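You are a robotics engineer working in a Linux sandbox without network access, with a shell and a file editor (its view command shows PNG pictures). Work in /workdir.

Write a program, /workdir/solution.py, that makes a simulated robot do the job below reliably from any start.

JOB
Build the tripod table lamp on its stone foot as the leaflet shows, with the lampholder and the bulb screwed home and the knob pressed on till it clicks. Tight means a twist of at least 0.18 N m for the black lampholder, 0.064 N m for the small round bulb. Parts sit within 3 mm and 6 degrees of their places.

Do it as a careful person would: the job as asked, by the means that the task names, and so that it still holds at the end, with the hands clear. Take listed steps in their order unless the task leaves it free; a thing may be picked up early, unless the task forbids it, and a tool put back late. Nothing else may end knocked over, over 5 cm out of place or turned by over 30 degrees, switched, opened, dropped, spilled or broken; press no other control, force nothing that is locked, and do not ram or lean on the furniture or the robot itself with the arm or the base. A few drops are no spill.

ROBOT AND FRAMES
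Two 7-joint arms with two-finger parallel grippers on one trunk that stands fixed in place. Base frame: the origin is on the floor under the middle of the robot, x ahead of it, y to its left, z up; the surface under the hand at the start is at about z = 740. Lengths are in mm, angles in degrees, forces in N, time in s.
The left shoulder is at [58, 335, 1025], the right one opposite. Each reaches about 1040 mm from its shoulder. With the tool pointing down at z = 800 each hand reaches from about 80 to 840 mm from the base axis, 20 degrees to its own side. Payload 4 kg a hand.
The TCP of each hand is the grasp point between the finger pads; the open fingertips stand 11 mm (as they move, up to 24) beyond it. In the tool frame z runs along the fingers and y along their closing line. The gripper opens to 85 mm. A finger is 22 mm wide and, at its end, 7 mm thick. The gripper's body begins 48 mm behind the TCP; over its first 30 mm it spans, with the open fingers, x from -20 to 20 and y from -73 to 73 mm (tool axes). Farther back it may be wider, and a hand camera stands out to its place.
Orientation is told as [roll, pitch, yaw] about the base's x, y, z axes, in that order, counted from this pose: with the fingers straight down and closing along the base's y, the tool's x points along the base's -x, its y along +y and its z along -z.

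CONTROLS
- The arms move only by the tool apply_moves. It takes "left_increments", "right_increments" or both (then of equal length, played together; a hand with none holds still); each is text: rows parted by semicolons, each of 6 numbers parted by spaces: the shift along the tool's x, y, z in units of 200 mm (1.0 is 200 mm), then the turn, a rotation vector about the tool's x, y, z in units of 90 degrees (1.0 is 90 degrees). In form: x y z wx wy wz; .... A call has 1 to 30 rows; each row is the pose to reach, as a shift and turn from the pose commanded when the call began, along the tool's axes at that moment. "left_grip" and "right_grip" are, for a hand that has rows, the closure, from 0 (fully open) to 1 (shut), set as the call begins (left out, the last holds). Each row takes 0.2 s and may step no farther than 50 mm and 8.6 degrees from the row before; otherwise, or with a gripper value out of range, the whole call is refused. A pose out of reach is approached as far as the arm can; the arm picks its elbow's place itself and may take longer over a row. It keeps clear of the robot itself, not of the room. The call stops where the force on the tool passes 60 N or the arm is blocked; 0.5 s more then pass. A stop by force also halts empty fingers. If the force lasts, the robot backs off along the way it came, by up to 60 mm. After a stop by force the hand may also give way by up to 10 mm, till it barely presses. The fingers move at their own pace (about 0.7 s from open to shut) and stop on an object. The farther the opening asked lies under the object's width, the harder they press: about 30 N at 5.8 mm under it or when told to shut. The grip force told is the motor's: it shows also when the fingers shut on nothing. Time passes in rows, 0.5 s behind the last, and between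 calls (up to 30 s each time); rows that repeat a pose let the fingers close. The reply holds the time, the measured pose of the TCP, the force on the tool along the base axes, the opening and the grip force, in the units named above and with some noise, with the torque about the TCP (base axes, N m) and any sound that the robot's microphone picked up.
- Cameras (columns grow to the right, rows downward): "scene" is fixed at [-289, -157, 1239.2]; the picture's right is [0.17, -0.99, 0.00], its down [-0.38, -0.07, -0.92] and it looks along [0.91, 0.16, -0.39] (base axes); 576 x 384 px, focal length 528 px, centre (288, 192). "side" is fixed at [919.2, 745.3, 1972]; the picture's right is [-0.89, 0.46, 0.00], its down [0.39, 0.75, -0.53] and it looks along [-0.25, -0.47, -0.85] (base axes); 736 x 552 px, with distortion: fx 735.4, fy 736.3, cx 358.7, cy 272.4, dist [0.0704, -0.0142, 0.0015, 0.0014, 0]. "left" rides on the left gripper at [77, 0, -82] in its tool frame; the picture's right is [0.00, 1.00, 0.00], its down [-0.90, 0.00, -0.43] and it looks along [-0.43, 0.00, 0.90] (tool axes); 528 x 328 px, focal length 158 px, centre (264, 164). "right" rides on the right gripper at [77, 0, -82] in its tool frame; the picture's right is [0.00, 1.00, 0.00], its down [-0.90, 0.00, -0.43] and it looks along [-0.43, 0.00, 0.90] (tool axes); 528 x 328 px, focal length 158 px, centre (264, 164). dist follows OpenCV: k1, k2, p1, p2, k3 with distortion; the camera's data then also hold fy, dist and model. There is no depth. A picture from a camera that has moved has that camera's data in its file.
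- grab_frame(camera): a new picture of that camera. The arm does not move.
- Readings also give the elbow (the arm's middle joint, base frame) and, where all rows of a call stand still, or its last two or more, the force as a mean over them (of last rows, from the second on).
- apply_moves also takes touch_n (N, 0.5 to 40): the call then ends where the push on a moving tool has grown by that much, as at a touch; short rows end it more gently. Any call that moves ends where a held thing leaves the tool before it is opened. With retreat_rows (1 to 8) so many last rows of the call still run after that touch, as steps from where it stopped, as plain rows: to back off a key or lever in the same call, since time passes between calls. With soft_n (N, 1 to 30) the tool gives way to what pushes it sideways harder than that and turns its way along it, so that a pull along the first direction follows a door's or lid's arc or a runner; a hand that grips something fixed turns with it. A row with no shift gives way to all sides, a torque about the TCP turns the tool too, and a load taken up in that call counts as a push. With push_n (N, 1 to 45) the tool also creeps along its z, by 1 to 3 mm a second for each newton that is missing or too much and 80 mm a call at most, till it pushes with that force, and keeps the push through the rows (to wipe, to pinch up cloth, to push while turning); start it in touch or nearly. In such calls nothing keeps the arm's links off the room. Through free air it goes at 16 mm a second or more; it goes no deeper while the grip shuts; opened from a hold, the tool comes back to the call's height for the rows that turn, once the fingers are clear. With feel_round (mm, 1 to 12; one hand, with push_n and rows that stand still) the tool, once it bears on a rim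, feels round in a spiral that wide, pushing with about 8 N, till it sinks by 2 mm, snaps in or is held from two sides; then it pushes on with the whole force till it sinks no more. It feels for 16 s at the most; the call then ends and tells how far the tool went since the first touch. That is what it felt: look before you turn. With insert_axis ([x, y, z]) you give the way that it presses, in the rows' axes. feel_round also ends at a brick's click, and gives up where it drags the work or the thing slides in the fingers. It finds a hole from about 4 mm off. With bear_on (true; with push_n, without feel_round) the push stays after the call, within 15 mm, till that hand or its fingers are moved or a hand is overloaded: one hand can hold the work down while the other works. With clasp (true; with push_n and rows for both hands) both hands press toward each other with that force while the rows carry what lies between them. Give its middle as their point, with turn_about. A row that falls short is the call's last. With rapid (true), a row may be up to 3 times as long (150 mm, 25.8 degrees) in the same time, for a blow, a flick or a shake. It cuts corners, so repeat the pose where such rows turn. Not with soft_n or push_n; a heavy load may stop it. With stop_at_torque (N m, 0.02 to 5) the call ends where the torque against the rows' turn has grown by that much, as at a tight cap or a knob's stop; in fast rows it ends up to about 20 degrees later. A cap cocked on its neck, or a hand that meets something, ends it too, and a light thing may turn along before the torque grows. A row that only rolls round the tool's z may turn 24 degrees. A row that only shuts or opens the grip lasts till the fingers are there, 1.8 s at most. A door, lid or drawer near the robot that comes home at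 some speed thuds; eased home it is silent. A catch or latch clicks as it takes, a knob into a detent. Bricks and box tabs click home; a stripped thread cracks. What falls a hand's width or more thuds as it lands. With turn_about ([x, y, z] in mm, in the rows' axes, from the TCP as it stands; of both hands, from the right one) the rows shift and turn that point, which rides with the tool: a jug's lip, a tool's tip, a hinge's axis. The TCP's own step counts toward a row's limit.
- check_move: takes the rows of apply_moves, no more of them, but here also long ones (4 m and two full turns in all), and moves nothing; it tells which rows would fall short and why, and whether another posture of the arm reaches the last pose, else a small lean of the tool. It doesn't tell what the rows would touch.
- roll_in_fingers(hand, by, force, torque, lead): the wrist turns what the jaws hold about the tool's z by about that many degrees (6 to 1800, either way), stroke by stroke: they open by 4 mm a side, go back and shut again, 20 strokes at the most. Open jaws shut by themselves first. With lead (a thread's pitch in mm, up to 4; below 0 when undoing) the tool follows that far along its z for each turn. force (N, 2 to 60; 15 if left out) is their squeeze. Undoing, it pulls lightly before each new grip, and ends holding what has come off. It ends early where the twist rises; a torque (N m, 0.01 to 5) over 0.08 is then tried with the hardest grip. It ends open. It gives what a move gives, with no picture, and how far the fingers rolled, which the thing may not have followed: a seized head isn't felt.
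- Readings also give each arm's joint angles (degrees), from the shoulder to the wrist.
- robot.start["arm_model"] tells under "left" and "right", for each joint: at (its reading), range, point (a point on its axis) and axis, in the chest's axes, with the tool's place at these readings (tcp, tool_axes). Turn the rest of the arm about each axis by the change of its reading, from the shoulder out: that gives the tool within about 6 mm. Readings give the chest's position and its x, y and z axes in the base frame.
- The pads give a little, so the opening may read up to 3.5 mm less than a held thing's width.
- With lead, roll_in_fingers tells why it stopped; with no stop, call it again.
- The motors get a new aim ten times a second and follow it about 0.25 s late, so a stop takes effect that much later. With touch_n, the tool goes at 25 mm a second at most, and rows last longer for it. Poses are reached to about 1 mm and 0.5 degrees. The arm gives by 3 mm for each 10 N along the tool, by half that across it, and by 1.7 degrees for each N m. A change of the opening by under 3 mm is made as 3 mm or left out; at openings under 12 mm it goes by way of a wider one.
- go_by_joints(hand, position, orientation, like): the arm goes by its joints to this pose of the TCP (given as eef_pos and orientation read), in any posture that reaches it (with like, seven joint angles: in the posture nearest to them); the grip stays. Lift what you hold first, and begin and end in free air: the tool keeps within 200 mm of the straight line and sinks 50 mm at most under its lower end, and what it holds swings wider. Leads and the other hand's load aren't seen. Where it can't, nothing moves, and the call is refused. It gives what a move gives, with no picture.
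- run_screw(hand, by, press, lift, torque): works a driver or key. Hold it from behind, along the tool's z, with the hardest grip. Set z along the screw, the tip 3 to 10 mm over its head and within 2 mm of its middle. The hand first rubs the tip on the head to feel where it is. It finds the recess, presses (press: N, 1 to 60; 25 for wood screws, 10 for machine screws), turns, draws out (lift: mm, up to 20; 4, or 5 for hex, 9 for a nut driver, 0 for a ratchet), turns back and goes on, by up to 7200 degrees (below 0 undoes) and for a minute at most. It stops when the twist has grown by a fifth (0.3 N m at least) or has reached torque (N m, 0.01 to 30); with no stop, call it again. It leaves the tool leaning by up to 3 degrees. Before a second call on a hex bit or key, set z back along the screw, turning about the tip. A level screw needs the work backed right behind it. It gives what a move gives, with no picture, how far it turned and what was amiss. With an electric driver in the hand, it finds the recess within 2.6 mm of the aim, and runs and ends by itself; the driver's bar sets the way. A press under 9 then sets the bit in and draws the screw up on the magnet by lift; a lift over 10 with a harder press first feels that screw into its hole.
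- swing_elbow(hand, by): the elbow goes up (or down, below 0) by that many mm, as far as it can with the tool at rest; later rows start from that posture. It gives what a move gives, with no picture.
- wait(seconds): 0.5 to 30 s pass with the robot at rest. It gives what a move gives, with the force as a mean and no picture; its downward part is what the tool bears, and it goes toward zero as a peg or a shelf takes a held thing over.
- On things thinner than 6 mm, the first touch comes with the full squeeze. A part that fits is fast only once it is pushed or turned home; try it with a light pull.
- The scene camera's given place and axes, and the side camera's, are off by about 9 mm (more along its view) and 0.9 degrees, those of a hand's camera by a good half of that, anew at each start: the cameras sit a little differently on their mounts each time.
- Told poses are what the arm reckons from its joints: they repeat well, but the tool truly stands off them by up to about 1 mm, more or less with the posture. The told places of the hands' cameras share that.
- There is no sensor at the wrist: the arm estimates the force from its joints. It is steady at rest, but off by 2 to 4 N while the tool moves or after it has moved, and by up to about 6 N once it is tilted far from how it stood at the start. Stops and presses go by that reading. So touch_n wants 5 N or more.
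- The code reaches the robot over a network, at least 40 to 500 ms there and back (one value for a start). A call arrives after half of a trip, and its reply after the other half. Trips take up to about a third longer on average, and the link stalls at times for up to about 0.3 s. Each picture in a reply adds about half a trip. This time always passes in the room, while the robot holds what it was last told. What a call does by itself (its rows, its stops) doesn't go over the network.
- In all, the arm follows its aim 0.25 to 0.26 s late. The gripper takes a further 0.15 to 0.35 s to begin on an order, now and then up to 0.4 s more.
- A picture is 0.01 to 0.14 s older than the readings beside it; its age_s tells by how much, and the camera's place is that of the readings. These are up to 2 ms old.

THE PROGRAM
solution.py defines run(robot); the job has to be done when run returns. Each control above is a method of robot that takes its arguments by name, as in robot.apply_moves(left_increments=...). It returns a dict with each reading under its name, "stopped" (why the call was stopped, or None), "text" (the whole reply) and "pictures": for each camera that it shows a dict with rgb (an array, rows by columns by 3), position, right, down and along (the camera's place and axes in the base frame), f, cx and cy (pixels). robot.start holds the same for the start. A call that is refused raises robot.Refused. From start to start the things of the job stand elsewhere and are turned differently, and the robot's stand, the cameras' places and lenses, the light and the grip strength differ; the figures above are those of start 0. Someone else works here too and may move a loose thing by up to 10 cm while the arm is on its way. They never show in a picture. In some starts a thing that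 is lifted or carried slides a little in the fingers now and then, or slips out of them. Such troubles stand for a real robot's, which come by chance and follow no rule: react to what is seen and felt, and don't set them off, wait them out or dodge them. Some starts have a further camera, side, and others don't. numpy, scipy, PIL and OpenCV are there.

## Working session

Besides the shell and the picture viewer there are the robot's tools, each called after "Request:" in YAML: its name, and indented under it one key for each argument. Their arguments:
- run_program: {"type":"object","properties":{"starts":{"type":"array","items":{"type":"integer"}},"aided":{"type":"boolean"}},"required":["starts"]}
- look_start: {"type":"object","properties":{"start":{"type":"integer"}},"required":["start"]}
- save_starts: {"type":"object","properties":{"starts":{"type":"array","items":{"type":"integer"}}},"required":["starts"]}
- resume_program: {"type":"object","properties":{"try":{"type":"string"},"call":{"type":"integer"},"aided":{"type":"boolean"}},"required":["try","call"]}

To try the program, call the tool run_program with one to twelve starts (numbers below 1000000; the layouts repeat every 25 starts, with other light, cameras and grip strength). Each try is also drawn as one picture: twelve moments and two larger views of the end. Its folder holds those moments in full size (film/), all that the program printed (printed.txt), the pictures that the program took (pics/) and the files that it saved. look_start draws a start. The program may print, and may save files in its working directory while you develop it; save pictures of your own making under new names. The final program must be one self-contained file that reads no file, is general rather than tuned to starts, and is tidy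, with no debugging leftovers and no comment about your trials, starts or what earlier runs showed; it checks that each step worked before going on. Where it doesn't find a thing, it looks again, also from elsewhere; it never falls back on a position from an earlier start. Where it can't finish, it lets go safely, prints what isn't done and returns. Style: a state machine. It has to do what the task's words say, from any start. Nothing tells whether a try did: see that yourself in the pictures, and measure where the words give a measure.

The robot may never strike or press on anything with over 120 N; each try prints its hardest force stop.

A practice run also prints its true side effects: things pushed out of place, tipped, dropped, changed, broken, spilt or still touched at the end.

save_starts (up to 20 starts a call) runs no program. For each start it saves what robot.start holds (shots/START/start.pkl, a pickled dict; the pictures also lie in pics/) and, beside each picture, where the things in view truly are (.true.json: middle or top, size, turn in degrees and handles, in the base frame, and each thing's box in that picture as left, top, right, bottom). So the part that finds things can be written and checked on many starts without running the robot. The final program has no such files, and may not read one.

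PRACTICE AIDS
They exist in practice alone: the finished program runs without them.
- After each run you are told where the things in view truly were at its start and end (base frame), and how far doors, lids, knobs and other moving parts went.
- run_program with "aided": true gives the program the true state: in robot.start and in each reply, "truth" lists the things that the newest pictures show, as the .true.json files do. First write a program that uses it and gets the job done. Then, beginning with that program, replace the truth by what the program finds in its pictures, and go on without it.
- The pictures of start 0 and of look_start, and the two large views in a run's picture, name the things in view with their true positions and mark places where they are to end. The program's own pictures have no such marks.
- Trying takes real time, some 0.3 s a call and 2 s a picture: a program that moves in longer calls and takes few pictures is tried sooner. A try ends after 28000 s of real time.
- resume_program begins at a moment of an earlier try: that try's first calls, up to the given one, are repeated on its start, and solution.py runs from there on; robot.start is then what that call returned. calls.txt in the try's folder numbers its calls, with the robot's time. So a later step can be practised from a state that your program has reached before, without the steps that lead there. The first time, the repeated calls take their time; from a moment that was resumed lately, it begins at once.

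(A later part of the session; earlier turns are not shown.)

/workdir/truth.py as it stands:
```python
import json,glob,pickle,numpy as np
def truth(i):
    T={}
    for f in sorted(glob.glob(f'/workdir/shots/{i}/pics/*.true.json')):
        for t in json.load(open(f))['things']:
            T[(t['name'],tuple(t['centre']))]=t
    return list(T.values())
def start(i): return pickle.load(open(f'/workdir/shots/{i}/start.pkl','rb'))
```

View /workdir/tmp/m.png

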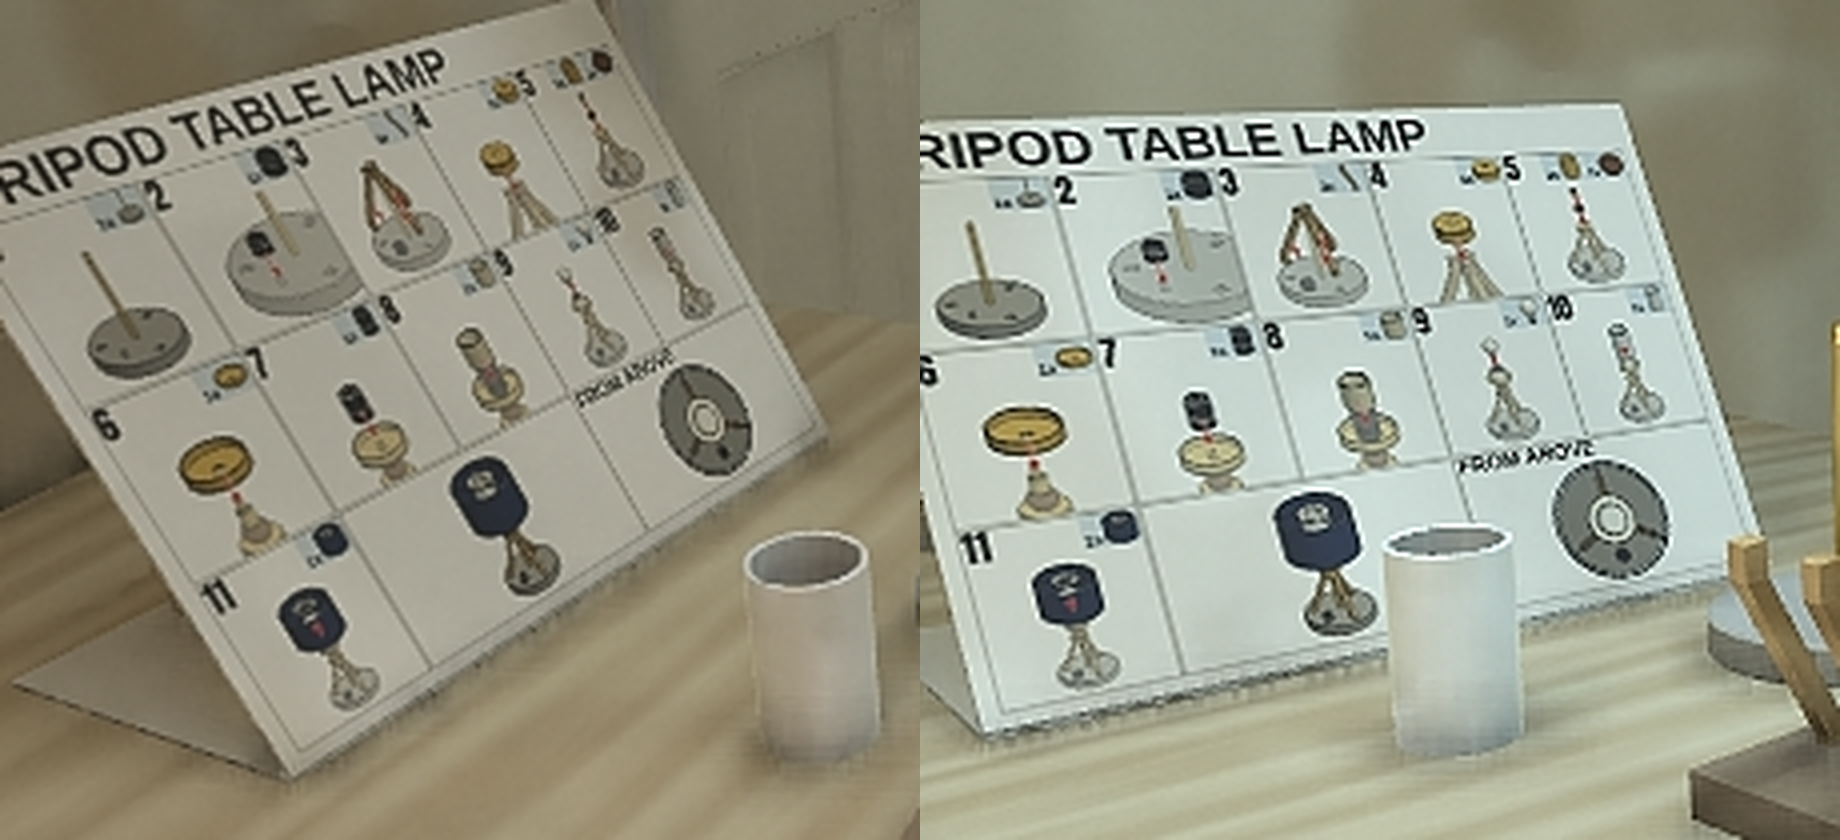

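View /workdir/runs/003_start7/pics/000_side.png

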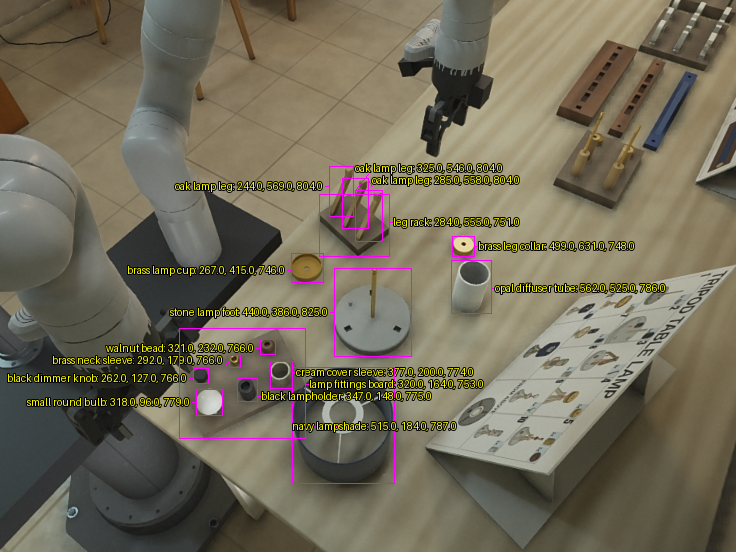

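```bash
cd /workdir; python3 - <<'E'
from truth import *
for i in range(25):
    s=start(i)
    print(i,[(c,p['rgb'].shape[:2],p['f'],p['cx'],p['cy'],p.get('dist')) for c,p in s['pictures'].items() if c in('left','right')], s['chest position'], np.round(s['pictures']['scene']['position']), s['pictures']['scene']['f'],s['pictures']['scene'].get('dist'))
# leaflet corners in start 0 by triangulation
s=start(0)
def ray(p,u,v):
    d=p['right']*(u-p['cx'])/p['f']+p['down']*(v-p['cy'])/p['f']+p['along']; return p['position'],d
def onz(p,u,v,z):
    o,d=ray(p,u,v); return o+d*(z-o[2])/d[2]
p=s['pictures']['side']
print(onz(p,272,188,740),onz(p,166,352,740),onz(p,188,73,1005),onz(p,45,243,1005))
E
```

```text
0 [('right', (328, 528), 158.0, 264.0, 164.0, None), ('left', (328, 528), 158.0, 264.0, 164.0, None)] [0.1, 0.1, 1024.7] [-289. -157. 1239.] 527.5 None
1 [('right', (328, 528), 158.0, 264.0, 164.0, None), ('left', (328, 528), 158.0, 264.0, 164.0, None)] [0.0, -0.0, 1024.9] [-286. -118. 1159.] 527.5 None
2 [('right', (328, 528), 158.0, 264.0, 164.0, None), ('left', (328, 528), 158.0, 264.0, 164.0, None)] [0.1, 0.2, 1024.7] [ 951.  697. 1216.] 454.5 None
3 [('right', (328, 528), 158.0, 264.0, 164.0, None), ('left', (328, 528), 158.0, 264.0, 164.0, None)] [0.2, -0.2, 1024.9] [-217. 1384. 1158.] 527.5 None
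4 [('right', (328, 528), 158.0, 264.0, 164.0, None), ('left', (328, 528), 158.0, 264.0, 164.0, None)] [0.1, -0.0, 1024.7] [ 704.  736. 1120.] 478.5 None
5 [('right', (328, 528), 158.0, 264.0, 164.0, None), ('left', (328, 528), 158.0, 264.0, 164.0, None)] [0.0, -0.2, 1024.8] [-260. -252. 1268.] 527.5 None
6 [('right', (328, 528), 158.0, 264.0, 164.0, None), ('left', (328, 528), 158.0, 264.0, 164.0, None)] [-0.1, -0.0, 1025.0] [ -60. -394. 1219.] 527.5 None
7 [('right', (328, 528), 158.0, 264.0, 164.0, None), ('left', (328, 528), 158.0, 264.0, 164.0, None)] [-0.1, -0.1, 1024.8] [ 193. 1165. 1153.] 480.6 None
8 [('right', (328, 528), 158.0, 264.0, 164.0, None), ('left', (328, 528), 158.0, 264.0, 164.0, None)] [-0.0, -0.0, 1024.7] [ 623.  905. 1070.] 496.2 None
9 [('right', (328, 528), 158.0, 264.0, 164.0, None), ('left', (328, 528), 158.0, 264.0, 164.0, None)] [0.1, -0.1, 1024.7] [ 754.  802. 1135.] 482.1 None
10 [('right', (328, 528), 158.0, 264.0, 164.0, None), ('left', (328, 528), 158.0, 264.0, 164.0, None)] [0.3, 0.0, 1024.8] [-200.  998. 1184.] 527.5 None
11 [('right', (328, 528), 158.0, 264.0, 164.0, None), ('left', (328, 528), 158.0, 264.0, 164.0, None)] [-0.1, 0.0, 1024.6] [-113. -327. 1273.] 527.5 None
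12 [('right', (328, 528), 158.0, 264.0, 164.0, None), ('left', (328, 528), 158.0, 264.0, 164.0, None)] [-0.1, -0.0, 1024.9] [-208.  -88. 1221.] 508.3 None
13 [('right', (328, 528), 158.0, 264.0, 164.0, None), ('left', (328, 528), 158.0, 264.0, 164.0, None)] [-0.1, 0.0, 1024.9] [-264. -194. 1097.] 527.5 None
14 [('right', (328, 528), 158.0, 264.0, 164.0, None), ('left', (328, 528), 158.0, 264.0, 164.0, None)] [0.1, 0.1, 1024.8] [-141. -356. 1105.] 527.5 None
15 [('right', (328, 528), 158.0, 264.0, 164.0, None), ('left', (328, 528), 158.0, 264.0, 164.0, None)] [0.1, -0.1, 1024.7] [-204.  101. 1216.] 527.5 None
16 [('right', (328, 528), 158.0, 264.0, 164.0, None), ('left', (328, 528), 158.0, 264.0, 164.0, None)] [0.1, 0.1, 1024.9] [ 751.  995. 1110.] 527.5 None
17 [('right', (328, 528), 158.0, 264.0, 164.0, None), ('left', (328, 528), 158.0, 264.0, 164.0, None)] [0.0, -0.1, 1025.0] [-288. -216. 1071.] 527.5 None
18 [('right', (328, 528), 158.0, 264.0, 164.0, None), ('left', (328, 528), 158.0, 264.0, 164.0, None)] [0.0, -0.0, 1024.8] [-183. -244. 1248.] 527.5 None
19 [('right', (328, 528), 158.0, 264.0, 164.0, None), ('left', (328, 528), 158.0, 264.0, 164.0, None)] [-0.0, 0.1, 1024.8] [ -58. -362. 1178.] 525.3 None
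20 [('right', (328, 528), 158.0, 264.0, 164.0, None), ('left', (328, 528), 158.0, 264.0, 164.0, None)] [0.0, 0.3, 1024.9] [-263. -241. 1110.] 527.5 None
21 [('right', (328, 528), 158.0, 264.0, 164.0, None), ('left', (328, 528), 158.0, 264.0, 164.0, None)] [-0.0, -0.0, 1024.7] [-196. -341. 1157.] 527.5 None
22 [('right', (328, 528), 158.0, 264.0, 164.0, None), ('left', (328, 528), 158.0, 264.0, 164.0, None)] [-0.2, 0.1, 1024.8] [-143. -210. 1236.] 512.9 None
23 [('right', (328, 528), 158.0, 264.0, 164.0, None), ('left', (328, 528), 158.0, 264.0, 164.0, None)] [-0.0, -0.1, 1024.9] [-317. -155. 1134.] 527.5 None
24 [('right', (328, 528), 158.0, 264.0, 164.0, None), ('left', (328, 528), 158.0, 264.0, 164.0, None)] [0.0, 0.1, 1025.0] [1076.  638. 1296.] 527.5 None
[ 627.51247089 -217.65720442  740.        ] [958.78978753  46.64592441 740.        ] [ 718.70364512 -334.72560161 1005.        ] [1056.66266922  -74.99905172 1005.        ]
```

```bash
cd /workdir; cat > lib0.py <<'E'
import numpy as np, pickle, os, time
from scipy.spatial.transform import Rotation as Rot
R0=np.diag([-1.,1,-1])
def Rof(o): return Rot.from_euler('xyz',o,degrees=True).as_matrix()@R0
def down(yaw): return Rof([0,0,yaw])
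CAMP=np.array([77.,0,-82])
a=np.arcsin(0.431)
CAMR=np.array([[0,1,0],[-np.cos(a),0,-np.sin(a)],[-np.sin(a),0,np.cos(a)]]).T
class Bot:
    def __init__(s,robot):
        s.r=robot; s.last=robot.start; s.shots=[]
    def pose(s,h): return np.array(s.last[h+'_eef_pos'],float),Rof(s.last[h+'_orientation'])
    def rows(s,h,p,R,step=40,ang=8,hold=0):
        p0,Ra=s.pose(h)
        d=Ra.T@(np.array(p)-p0); w=Rot.from_matrix(Ra.T@R).as_rotvec(degrees=True)
        n=int(max(1,np.ceil(np.linalg.norm(d)/step),np.ceil(np.linalg.norm(w)/ang)))
        out=[np.r_[d/200,w/90]*(i+1)/n for i in range(n)]
        return out+[out[-1]]*hold
    def play(s,h,rows,grip=None,**kw):
        a={h+'_increments':';'.join(' '.join('%.5f'%x for x in r) for r in rows)}
        if grip is not None: a[h+'_grip']=grip
        s.last=s.r.apply_moves(**a,**kw); return s.last
    def move(s,h,p,R=None,grip=None,step=40,ang=8,hold=0,**kw):
        if R is None: R=s.pose(h)[1]
        while True:
            rows=s.rows(h,p,R,step,ang,hold)
            r=s.play(h,rows[:30],grip,**kw)
            if len(rows)<=30 or r['stopped']: break
        q,Q=s.pose(h)
        print('move',h,np.round(p,1),'err',np.round(q-p,2),np.round(Rot.from_matrix(Q@R.T).as_rotvec(degrees=True),2),'F',r[h+'_wrist_force'],'open',r[h+'_opening'],r['stopped'] or '')
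        return r
    def snap(s,h,tag=''):
        r=s.r.grab_frame(camera=h)
        pic=r['pictures'][h]
        s.shots.append(dict(tag=tag,cam=h,pic=pic,read={k:v for k,v in r.items() if k!='pictures'},last={k:v for k,v in s.last.items() if k not in('pictures','arm_model')}))
        return r
    def save(s): pickle.dump(s.shots,open('shots.pkl','wb'))
def campose(c,along,right):
    along=np.array(along,float); along/=np.linalg.norm(along)
    right=np.array(right,float); right-=along*(right@along); right/=np.linalg.norm(right)
    Rc=np.array([right,np.cross(along,right),along]).T
    R=Rc@CAMR.T
    return np.array(c)-R@CAMP,R
E
cat > e1.py <<'E'
def run(robot):
    b=Bot(robot)
    print(os.getcwd(), os.path.exists('/workdir/lib0.py'), [x for x in dir(robot) if x[0]!='_'])
    A=np.array([627.,-218,740]); B=np.array([959.,47,740]); C=np.array([719.,-335,1005])
    u=(B-A)/np.linalg.norm(B-A); v=C-A; v-=u*(u@v); H=np.linalg.norm(v); v/=H; n=np.cross(u,v)
    if n[2]<0:n=-n
    print(u,v,n,H)
    r=b.move('left',[400,450,1100],down(0)); print(r['text']); print(r.keys(), list(r['pictures']))
    h='right'
    for (a,c) in [(80,215),(210,215),(340,215),(340,140),(210,160),(80,140)]:
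        c0=A+u*a+v*c+n*150
        p,R=campose(c0,-n,u)
        if (a,c)==(80,215): b.move(h,p+n*60,R)
        r=b.move(h,p,R,hold=1)
        r=b.snap(h,'leaf')
    print(r['text']); print(r.keys())
    b.save()
E
cat lib0.py e1.py > solution.py
```

```text
(no output)
```

Request:
run_program:
  starts: [0]
  aided: true

```text
start 0: the program ran to its end; ended at 17 s after 14 calls; force stops 0; side effects: none; picture: runs/004_start0/film.png
truly, at the start (base frame, mm): stone lamp foot middle [647.0, -27.0, 825.0], turned 134.0 degrees; oak lamp leg middle [672.0, 154.0, 804.0], turned -130.0 degrees; oak lamp leg middle [704.0, 127.0, 804.0], turned -130.0 degrees; oak lamp leg middle [736.0, 100.0, 804.0], turned -130.0 degrees; brass leg collar middle [569.0, 122.0, 748.0], turned -51.0 degrees; walnut bead middle [405.0, -7.0, 766.0], turned -134.0 degrees; brass neck sleeve middle [364.0, -50.0, 766.0], turned -134.0 degrees; brass lamp cup middle [772.0, 346.0, 746.0], turned -39.0 degrees; cream cover sleeve middle [451.0, -51.0, 774.0], turned -134.0 degrees; opal diffuser tube middle [671.0, 270.0, 786.0], turned -114.0 degrees; navy lampshade middle [548.0, -312.0, 787.0], turned 121.0 degrees; black lampholder middle [410.0, -94.0, 775.0], turned -134.0 degrees; small round bulb middle [368.0, -138.0, 779.0], turned -134.0 degrees; black dimmer knob middle [322.0, -93.0, 766.0], turned -134.0 degrees; lamp fittings board middle [387.0, -72.0, 753.0], turned -134.0 degrees; leg rack middle [702.0, 125.0, 751.0], turned -130.0 degrees
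truly, at the end (base frame, mm): stone lamp foot middle [647.0, -27.0, 825.0], turned 134.0 degrees; oak lamp leg middle [672.0, 154.0, 804.0], turned -130.0 degrees; oak lamp leg middle [704.0, 127.0, 804.0], turned -130.0 degrees; oak lamp leg middle [736.0, 100.0, 804.0], turned -130.0 degrees; brass leg collar middle [569.0, 122.0, 748.0], turned -51.0 degrees; walnut bead middle [405.0, -7.0, 766.0], turned -134.0 degrees; brass neck sleeve middle [364.0, -50.0, 766.0], turned -134.0 degrees; brass lamp cup middle [772.0, 346.0, 746.0], turned -39.0 degrees; cream cover sleeve middle [451.0, -51.0, 774.0], turned -134.0 degrees; opal diffuser tube middle [671.0, 270.0, 786.0], turned -114.0 degrees; navy lampshade middle [548.0, -312.0, 787.0], turned 121.0 degrees; black lampholder middle [410.0, -94.0, 775.0], turned -134.0 degrees; small round bulb middle [368.0, -138.0, 779.0], turned -134.0 degrees; black dimmer knob middle [322.0, -93.0, 766.0], turned -134.0 degrees; lamp leaflet middle [863.0, -148.0, 873.0], turned -142.0 degrees; leg rack middle [702.0, 125.0, 751.0], turned -130.0 degrees
/workdir/runs/004_start0 True ['Refused', 'start']
[0.78155734 0.62383342 0.        ] [ 0.30548638 -0.38272256  0.87189536] [-0.54391746  0.68143621  0.48969224] 303.9355561061767
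move left [ 400  450 1100] err [ 0.9 -0.6 -1. ] [ 0.  -0.1  0. ] F [-0.7, 1.2, 1.1] open 85.3 
t: 2.7
left_eef_pos: [400.9, 449.4, 1099.0]
left_orientation: [0.0, -0.1, 0.0]
left_wrist_force: [-0.7, 1.2, 1.1]
left_torque: [-0.2, -0.01, -0.04]
left_opening: 85.3
left_gripper_force: 0.1
left_joint angles: [-75.7, 22.4, -80.6, 88.1, 22.1, 88.1, 175.1]
left_elbow: [87.9, 483.2, 1416.0]
right_eef_pos: [516.1, -170.6, 1035.3]
right_orientation: [0.0, -0.1, 0.0]
right_wrist_force: [-0.5, -0.2, 0.3]
right_torque: [0.05, -0.09, 0.01]
right_opening: 85.3
right_gripper_force: 0.1
right_joint angles: [-6.1, 30.5, -43.3, 75.9, 20.7, 81.3, 143.8]
right_elbow: [268.1, -359.0, 1389.1]
left joints allow a turn about the tool's z of: [40.0, -360.0]
chest position: [0.1, 0.1, 1024.7]
chest axes: [[1.0, 0.0, 0.0], [0.0, 1.0, 0.0], [0.0, 0.0, 1.0]]
dict_keys(['stopped', 'text', 't', 'left_eef_pos', 'left_orientation', 'left_wrist_force', 'left_torque', 'left_opening', 'left_gripper_force', 'left_joint angles', 'left_elbow', 'right_eef_pos', 'right_orientation', 'right_wrist_force', 'right_torque', 'right_opening', 'right_gripper_force', 'right_joint angles', 'right_elbow', "left joints allow a turn about the tool's z of", 'chest position', 'chest axes', 'truth', 'pictures']) []
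move right [ 709.7 -193.4 1007.6] err [ 0.59  0.58 -0.07] [ 0.04  0.03 -0.2 ] F [-1.2, 0.6, -1.7] open 85.3 
move right [ 742.3 -234.3  978.2] err [ 0.26 -0.73 -0.19] [-0.04 -0.03  0.1 ] F [-1.5, 2.7, -2.6] open 85.3 
move right [ 843.9 -153.2  978.2] err [-29.45 -22.13  -0.59] [ 0.11 -0.22  0.28] F [-2.4, 0.5, -1.5] open 85.3 
move right [945.5 -72.1 978.2] err [-129.95 -101.63   -0.89] [ 0.14 -0.41  0.29] F [-1.9, 0.5, 0.0] open 85.3 
move right [922.6 -43.4 912.8] err [-106.24 -129.54   63.6 ] [ 0.24 -0.54  0.41] F [-1.2, 0.5, 0.2] open 85.3 
move right [ 827.1 -132.1  930.2] err [ -9.84 -34.08  38.46] [ 0.23 -0.86  0.58] F [-0.2, -0.2, -1.6] open 85.3 
move right [ 719.4 -205.6  912.8] err [-0.83  0.06 -0.2 ] [-0.2  -0.16  0.1 ] F [0.4, 1.3, -0.4] open 85.3 
taken
dict_keys(['stopped', 'text', 'taken', 'truth', 'pictures'])
```

```bash
cd /workdir; ls runs/004_start0 runs/004_start0/pics; cat runs/004_start0/calls.txt | cut -c1-200; cat > mont.py <<'E'
import sys,pickle,numpy as np,cv2
def mont(ims,cols=2,scale=1.0,out='/workdir/tmp/m.png',labels=None):
    ims=[cv2.resize(np.ascontiguousarray(i),None,fx=scale,fy=scale,interpolation=cv2.INTER_CUBIC) for i in ims]
    h=max(i.shape[0] for i in ims); w=max(i.shape[1] for i in ims)
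    rows=(len(ims)+cols-1)//cols
    W=np.zeros((rows*h,cols*w,3),np.uint8)
    for k,i in enumerate(ims):
        if i.ndim==2: i=np.dstack([i]*3)
        i=np.ascontiguousarray(i)
        if labels: cv2.putText(i,str(labels[k]),(3,14),0,0.5,(255,255,0),1)
        W[k//cols*h:k//cols*h+i.shape[0],k%cols*w:k%cols*w+i.shape[1]]=i
    cv2.imwrite(out,W[...,::-1])
if __name__=='__main__':
    S=pickle.load(open(sys.argv[1]+'/shots.pkl','rb'))
    idx=eval(sys.argv[2]) if len(sys.argv)>2 else range(len(S))
    mont([S[i]['pic']['rgb'] for i in idx],int(sys.argv[3]) if len(sys.argv)>3 else 2,float(sys.argv[4]) if len(sys.argv)>4 else 1.5,labels=[f"{i} {S[i]['tag']}" for i in idx])
E
python3 - <<'E'
from mont import *
S=pickle.load(open('runs/004_start0/shots.pkl','rb'))
mont([S[i]['pic']['rgb'][::-1,::-1] for i in (0,1,5)],1,2.5)
E
```

```text
runs/004_start0:
calls.txt
film
film.png
pics
printed.txt
shots.pkl
solution.py

runs/004_start0/pics:
000_left.json
000_left.png
000_right.json
000_right.png
000_scene.json
000_scene.png
000_side.json
000_side.png
005_right.json
005_right.png
007_right.json
007_right.png
010_right.json
010_right.png
012_right.json
012_right.png
014_right.json
014_right.png
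017_right.json
017_right.png
1 2.7 s apply_moves
2 5.1 s apply_moves
3 6.5 s apply_moves
4 6.8 s grab_frame
5 8.9 s apply_moves
6 9.2 s grab_frame
7 10.6 s apply_moves
8 10.9 s grab_frame
9 12.3 s apply_moves
10 12.6 s grab_frame
11 13.9 s apply_moves
12 14.2 s grab_frame
13 16.8 s apply_moves
14 17.0 s grab_frame
```

View /workdir/tmp/m.png

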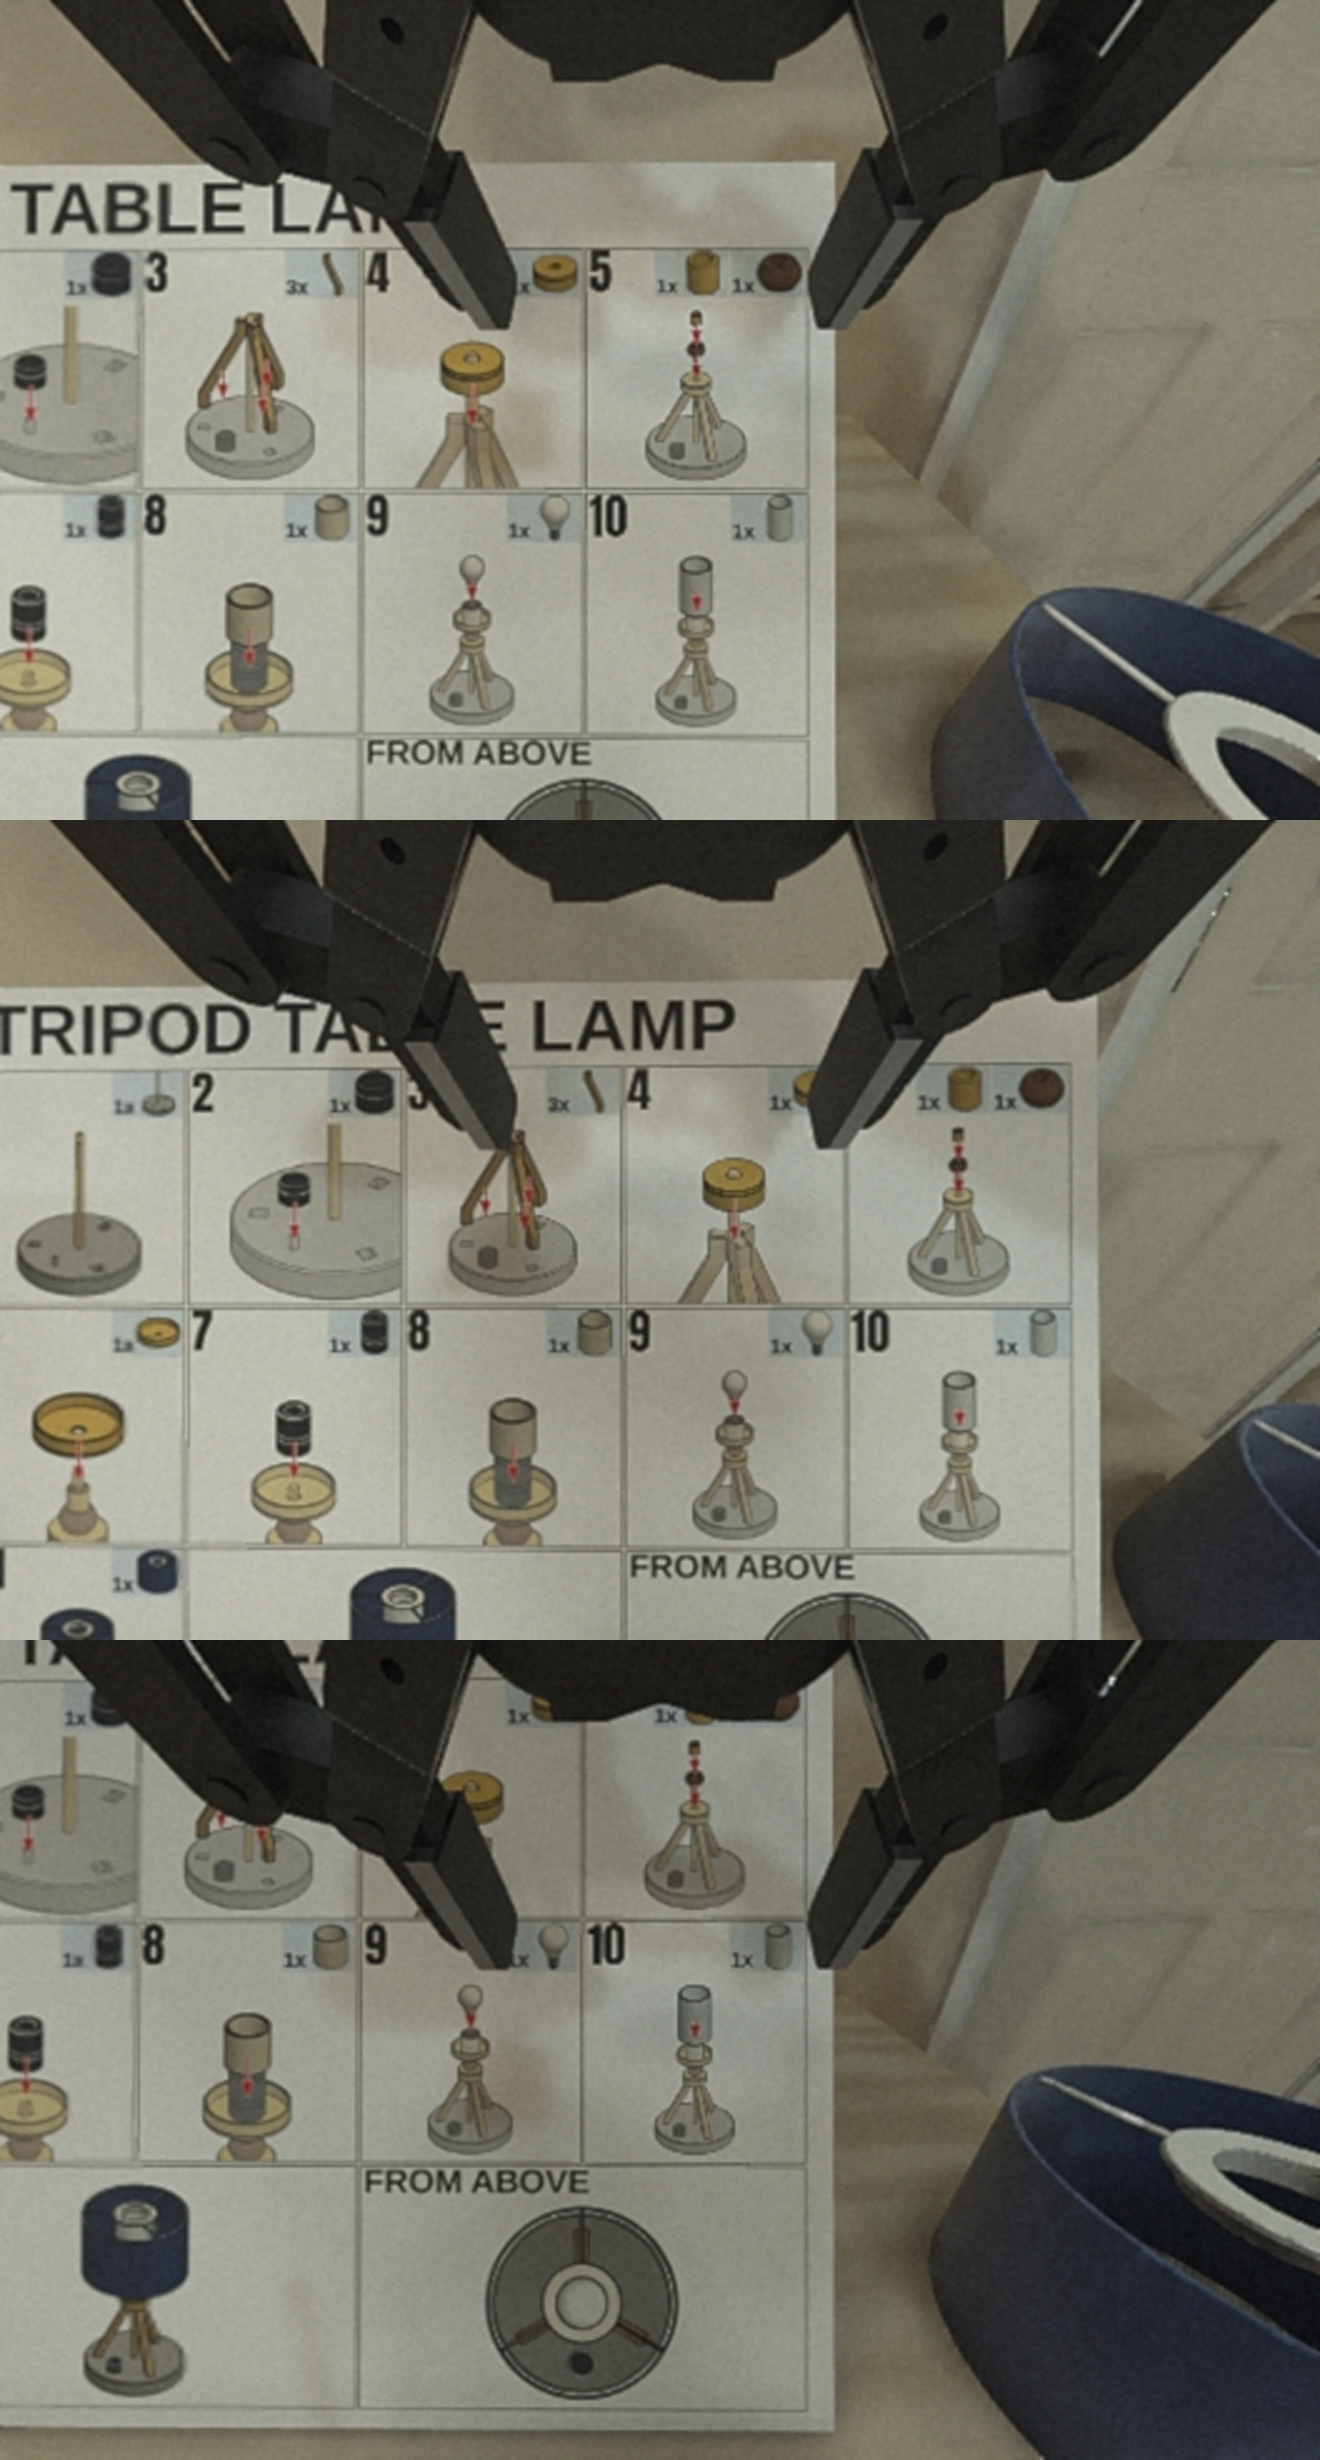

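```bash
cd /workdir; cat >> lib0.py <<'E'
SH={'left':np.array([58.,335,1025]),'right':np.array([58.,-335,1025])}
def U(a): a=np.radians(a); return np.array([np.cos(a),np.sin(a),0])
Z=np.array([0,0,1.])
def toolR(az,tilt=0):
    """tool x toward azimuth az; tilt>0: fingers lean toward az (camera on top)"""
    t=np.radians(tilt); z=-Z*np.cos(t)+U(az)*np.sin(t); x=U(az)*np.cos(t)+Z*np.sin(t)
    return np.array([x,np.cross(z,x),z]).T
def lookat(T,d,az,tilt,v=-0.15):
    R=toolR(az,tilt); Rc=R@CAMR; dirn=Rc@np.array([0,v,1]); dirn/=np.linalg.norm(dirn)
    return np.array(T)-dirn*d-R@CAMP,R
def wristd(h,p,R): return np.linalg.norm(p-R[:,2]*310-SH[h])
def wrap(a): return (a+180)%360-180
def spin_to(b,h,az):
    """turn about the tool z the way that keeps joint 7 in range"""
    p,R=b.pose(h); cur=np.degrees(np.arctan2(R[1,0],R[0,0])); q7=b.last[h+'_joint angles'][6]
    sg=1 if h=='right' else -1
    d=wrap(az-cur)
    d=min([d,d+360,d-360],key=lambda x:abs(q7+sg*x))
    n=int(np.ceil(abs(d)/20))
    if n: b.play(h,[[0,0,0,0,0,-d*(i+1)/n/90] for i in range(n)])
    print('spin',d,q7,b.last[h+'_joint angles'][6])
def T(r,name): return [t for t in r['truth'] if t['name']==name]
def view(b,h,tgt,d,az,tilt,tag,v=-0.15,safe=1000):
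    p,R=lookat(tgt,d,az,tilt,v)
    if wristd(h,p,R)>728: print('skip',tag,az,tilt,wristd(h,p,R)); return
    q,Q=b.pose(h)
    if q[2]<safe: b.move(h,[q[0],q[1],safe])
    spin_to(b,h,az)
    b.move(h,[p[0],p[1],max(safe,p[2])],R)
    r=b.move(h,p,R,hold=1)
    print(r[h+'_joint angles'])
    b.snap(h,f'{tag} {az} {tilt}')
E
cat > e2.py <<'E'
def run(robot):
    b=Bot(robot)
    b.move('left',[300,500,1100],down(0))
    h='right'
    F=np.array([647,-27,770.])
    for az,tilt in [(180,0),(120,0),(-110,0),(30,25),(-30,25),(90,25)]:
        view(b,h,F,290,az,tilt,'foot',safe=960)
    view(b,h,F+[0,0,10],170,210,-25,'foot',safe=960)
    view(b,h,[647,-27,900],150,210,-40,'rod',safe=960)
    Bd=np.array([387,-72,770.])
    for az,tilt in [(180,0),(90,0),(0,0),(-90,0),(45,25),(-45,-25),(135,-25)]:
        view(b,h,Bd,185,az,tilt,'board',safe=900)
    for az,tilt in [(180,0),(90,0),(0,25),(180,-30)]:
        view(b,h,[548,-312,820],190,az,tilt,'shade',safe=930)
    b.move(h,[350,-350,1050])
    h='left'
    for az,tilt in [(180,0),(140,-35),(-40,25),(50,0),(-130,-20)]:
        view(b,h,[704,127,810],215,az,tilt,'rack',safe=950)
    for az,tilt in [(180,0),(0,25),(180,-30)]:
        view(b,h,[569,122,750],150,az,tilt,'collar',safe=900)
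    for az,tilt in [(0,25),(180,-30)]:
        view(b,h,[772,346,750],150,az,tilt,'cup',safe=900)
    for az,tilt in [(0,25),(180,-30)]:
        view(b,h,[671,270,810],175,az,tilt,'tube',safe=900)
    b.save()
E
cat lib0.py e2.py > solution.py
```

```text
(no output)
```

Request:
run_program:
  starts: [0]
  aided: true

```text
start 0: the program ran to its end; ended at 228 s after 149 calls; force stops 1, the hardest at 60 N; side effects: none; picture: runs/005_start0/film.png
truly, at the start (base frame, mm): stone lamp foot middle [647.0, -27.0, 825.0], turned 134.0 degrees; oak lamp leg middle [672.0, 154.0, 804.0], turned -130.0 degrees; oak lamp leg middle [704.0, 127.0, 804.0], turned -130.0 degrees; oak lamp leg middle [736.0, 100.0, 804.0], turned -130.0 degrees; brass leg collar middle [569.0, 122.0, 748.0], turned -51.0 degrees; walnut bead middle [405.0, -7.0, 766.0], turned -134.0 degrees; brass neck sleeve middle [364.0, -50.0, 766.0], turned -134.0 degrees; brass lamp cup middle [772.0, 346.0, 746.0], turned -39.0 degrees; cream cover sleeve middle [451.0, -51.0, 774.0], turned -134.0 degrees; opal diffuser tube middle [671.0, 270.0, 786.0], turned -114.0 degrees; navy lampshade middle [548.0, -312.0, 787.0], turned 121.0 degrees; black lampholder middle [410.0, -94.0, 775.0], turned -134.0 degrees; small round bulb middle [368.0, -138.0, 779.0], turned -134.0 degrees; black dimmer knob middle [322.0, -93.0, 766.0], turned -134.0 degrees; lamp fittings board middle [387.0, -72.0, 753.0], turned -134.0 degrees; leg rack middle [702.0, 125.0, 751.0], turned -130.0 degrees
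truly, at the end (base frame, mm): stone lamp foot middle [647.0, -27.0, 825.0], turned 134.0 degrees; oak lamp leg middle [672.0, 154.0, 804.0], turned -130.0 degrees; oak lamp leg middle [704.0, 127.0, 804.0], turned -130.0 degrees; oak lamp leg middle [736.0, 100.0, 804.0], turned -130.0 degrees; brass leg collar middle [569.0, 122.0, 748.0], turned -51.0 degrees; walnut bead middle [405.0, -7.0, 766.0], turned -134.0 degrees; brass neck sleeve middle [364.0, -50.0, 766.0], turned -134.0 degrees; brass lamp cup middle [772.0, 346.0, 746.0], turned -39.0 degrees; cream cover sleeve middle [451.0, -51.0, 774.0], turned -134.0 degrees; opal diffuser tube middle [670.0, 268.0, 786.0], turned -114.0 degrees; navy lampshade middle [548.0, -312.0, 787.0], turned 121.0 degrees; black lampholder middle [410.0, -94.0, 775.0], turned -134.0 degrees; small round bulb middle [368.0, -138.0, 779.0], turned -134.0 degrees; black dimmer knob middle [322.0, -93.0, 766.0], turned -134.0 degrees; leg rack middle [702.0, 125.0, 751.0], turned -130.0 degrees; lamp fittings board middle [387.0, -72.0, 753.0], turned -134.0 degrees
0.1  0.1] F [-1.0, 0.6, -0.3] open 85.3 
[-1.3, 59.0, -47.7, 73.3, 43.8, 66.1, 130.4]
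move left [601.5 121.4 900. ] err [ 0.2 -0.3 -1.3] [0. 0. 0.] F [-0.9, -1.0, 0.4] open 85.3 
spin 179.89999999999998 133.9 15.3
move left [513. 122. 900.] err [-0.49 -0.2   0.1 ] [0.18 0.5  0.08] F [-0.5, -0.6, 0.4] open 85.3 
move left [513.  122.  791.7] err [1.01 0.1  0.02] [-0.09 -0.2  -0.14] F [-0.5, -0.1, -0.3] open 85.3 
[58.9, 42.1, 37.7, 119.7, -77.2, 10.8, 41.2]
move left [514.  122.1 900. ] err [-0.6  0.1 -0.5] [-0.18  0.   -0.09] F [-0.6, 1.8, -0.1] open 85.3 
spin 180.10000000000002 17.1 -161.8
move left [567. 122. 900.] err [ 0.12 -1.1   0.3 ] [ 0.17 -0.1   0.  ] F [-0.4, 0.7, 0.0] open 85.3 
move left [567.  122.  819.8] err [-0.88  1.   -0.49] [ 0.26 -0.1   0.05] F [-0.1, -0.1, -0.5] open 85.3 
[59.5, 43.2, 42.9, 114.6, -74.3, 12.6, -141.0]
move left [566.1 123.  900. ] err [ 0.5 -0.2  0.5] [-0.09  0.1  -0.05] F [-1.3, 0.1, -0.7] open 85.3 
spin -179.9 -158.1 -41.9
move left [716. 346. 900.] err [ 0.71  0.5  -0.2 ] [ 0.   0.2 -0.1] F [0.7, 0.2, 0.7] open 85.3 
move left [716.  346.  791.7] err [ 1.71 -1.6  12.62] [-0.18  0.1  -0.18] F [0.4, -0.3, 1.4] open 85.3 stopped in row 4 (left hand): the force on the tool passed its limit at 60 N (the readings are from after the stop); the commanded pose is now the measured one
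[-4.5, 47.4, -4.4, 88.5, 6.2, 19.4, -3.1]
move left [717.7 344.4 900. ] err [ 0.   0.2 -0.9] [ 0.18 -0.   -0.02] F [-0.1, -0.4, 0.7] open 85.3 
spin -179.8 -2.2 136.4
move left [770. 346. 900.] err [-0.28  0.7   1.  ] [ 0.35 -0.1   0.1 ] F [-0.6, -1.1, -0.1] open 85.3 
move left [770.  346.  819.8] err [-0.68 -1.6   0.21] [-0.17 -0.1   0.1 ] F [0.1, -0.6, 0.7] open 85.3 
[-28.8, 63.8, -56.4, 80.9, 81.1, 43.0, 128.1]
move left [769.3 344.4 900. ] err [ 0.8  0.6 -0.9] [-0.   0.1 -0. ] F [-0.2, -0.2, -0.3] open 85.3 
spin 179.8 136.2 5.6
move left [611.5 270.  900. ] err [-0.31  0.6   0.3 ] [ 0.36 -0.2  -0.33] F [0.6, -0.2, 0.5] open 85.3 
move left [611.5 270.  876.4] err [-0.01  0.3  -0.14] [-0.27  0.3   0.17] F [2.0, -0.1, -0.7] open 85.3 
[13.2, 30.3, 7.7, 107.1, -3.1, 18.3, -4.8]
move left [611.5 270.3 900. ] err [-0.2  0.2 -0.1] [0. 0. 0.] F [-1.0, 1.0, 0.0] open 85.3 
spin -180.3 -5.0 120.1
move left [650.7 270.  900. ] err [ 0.1 -0.3  0.5] [-0.26  0.1   0.25] F [0.7, 0.3, -0.5] open 85.3 
move left [650.7 270.  896.8] err [ 0.    0.4  -0.64] [-0.26 -0.    0.15] F [0.6, -0.7, 0.5] open 85.3 
[-22.9, 40.5, -47.7, 102.5, 71.1, 35.0, 113.6]
```

```bash
cd /workdir; grep -E "skip|stopped" runs/005_start0/printed.txt; python3 mont.py runs/005_start0 "range(8)" 2 1.8
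```

```text
move left [716.  346.  791.7] err [ 1.71 -1.6  12.62] [-0.18  0.1  -0.18] F [0.4, -0.3, 1.4] open 85.3 stopped in row 4 (left hand): the force on the tool passed its limit at 60 N (the readings are from after the stop); the commanded pose is now the measured one
```

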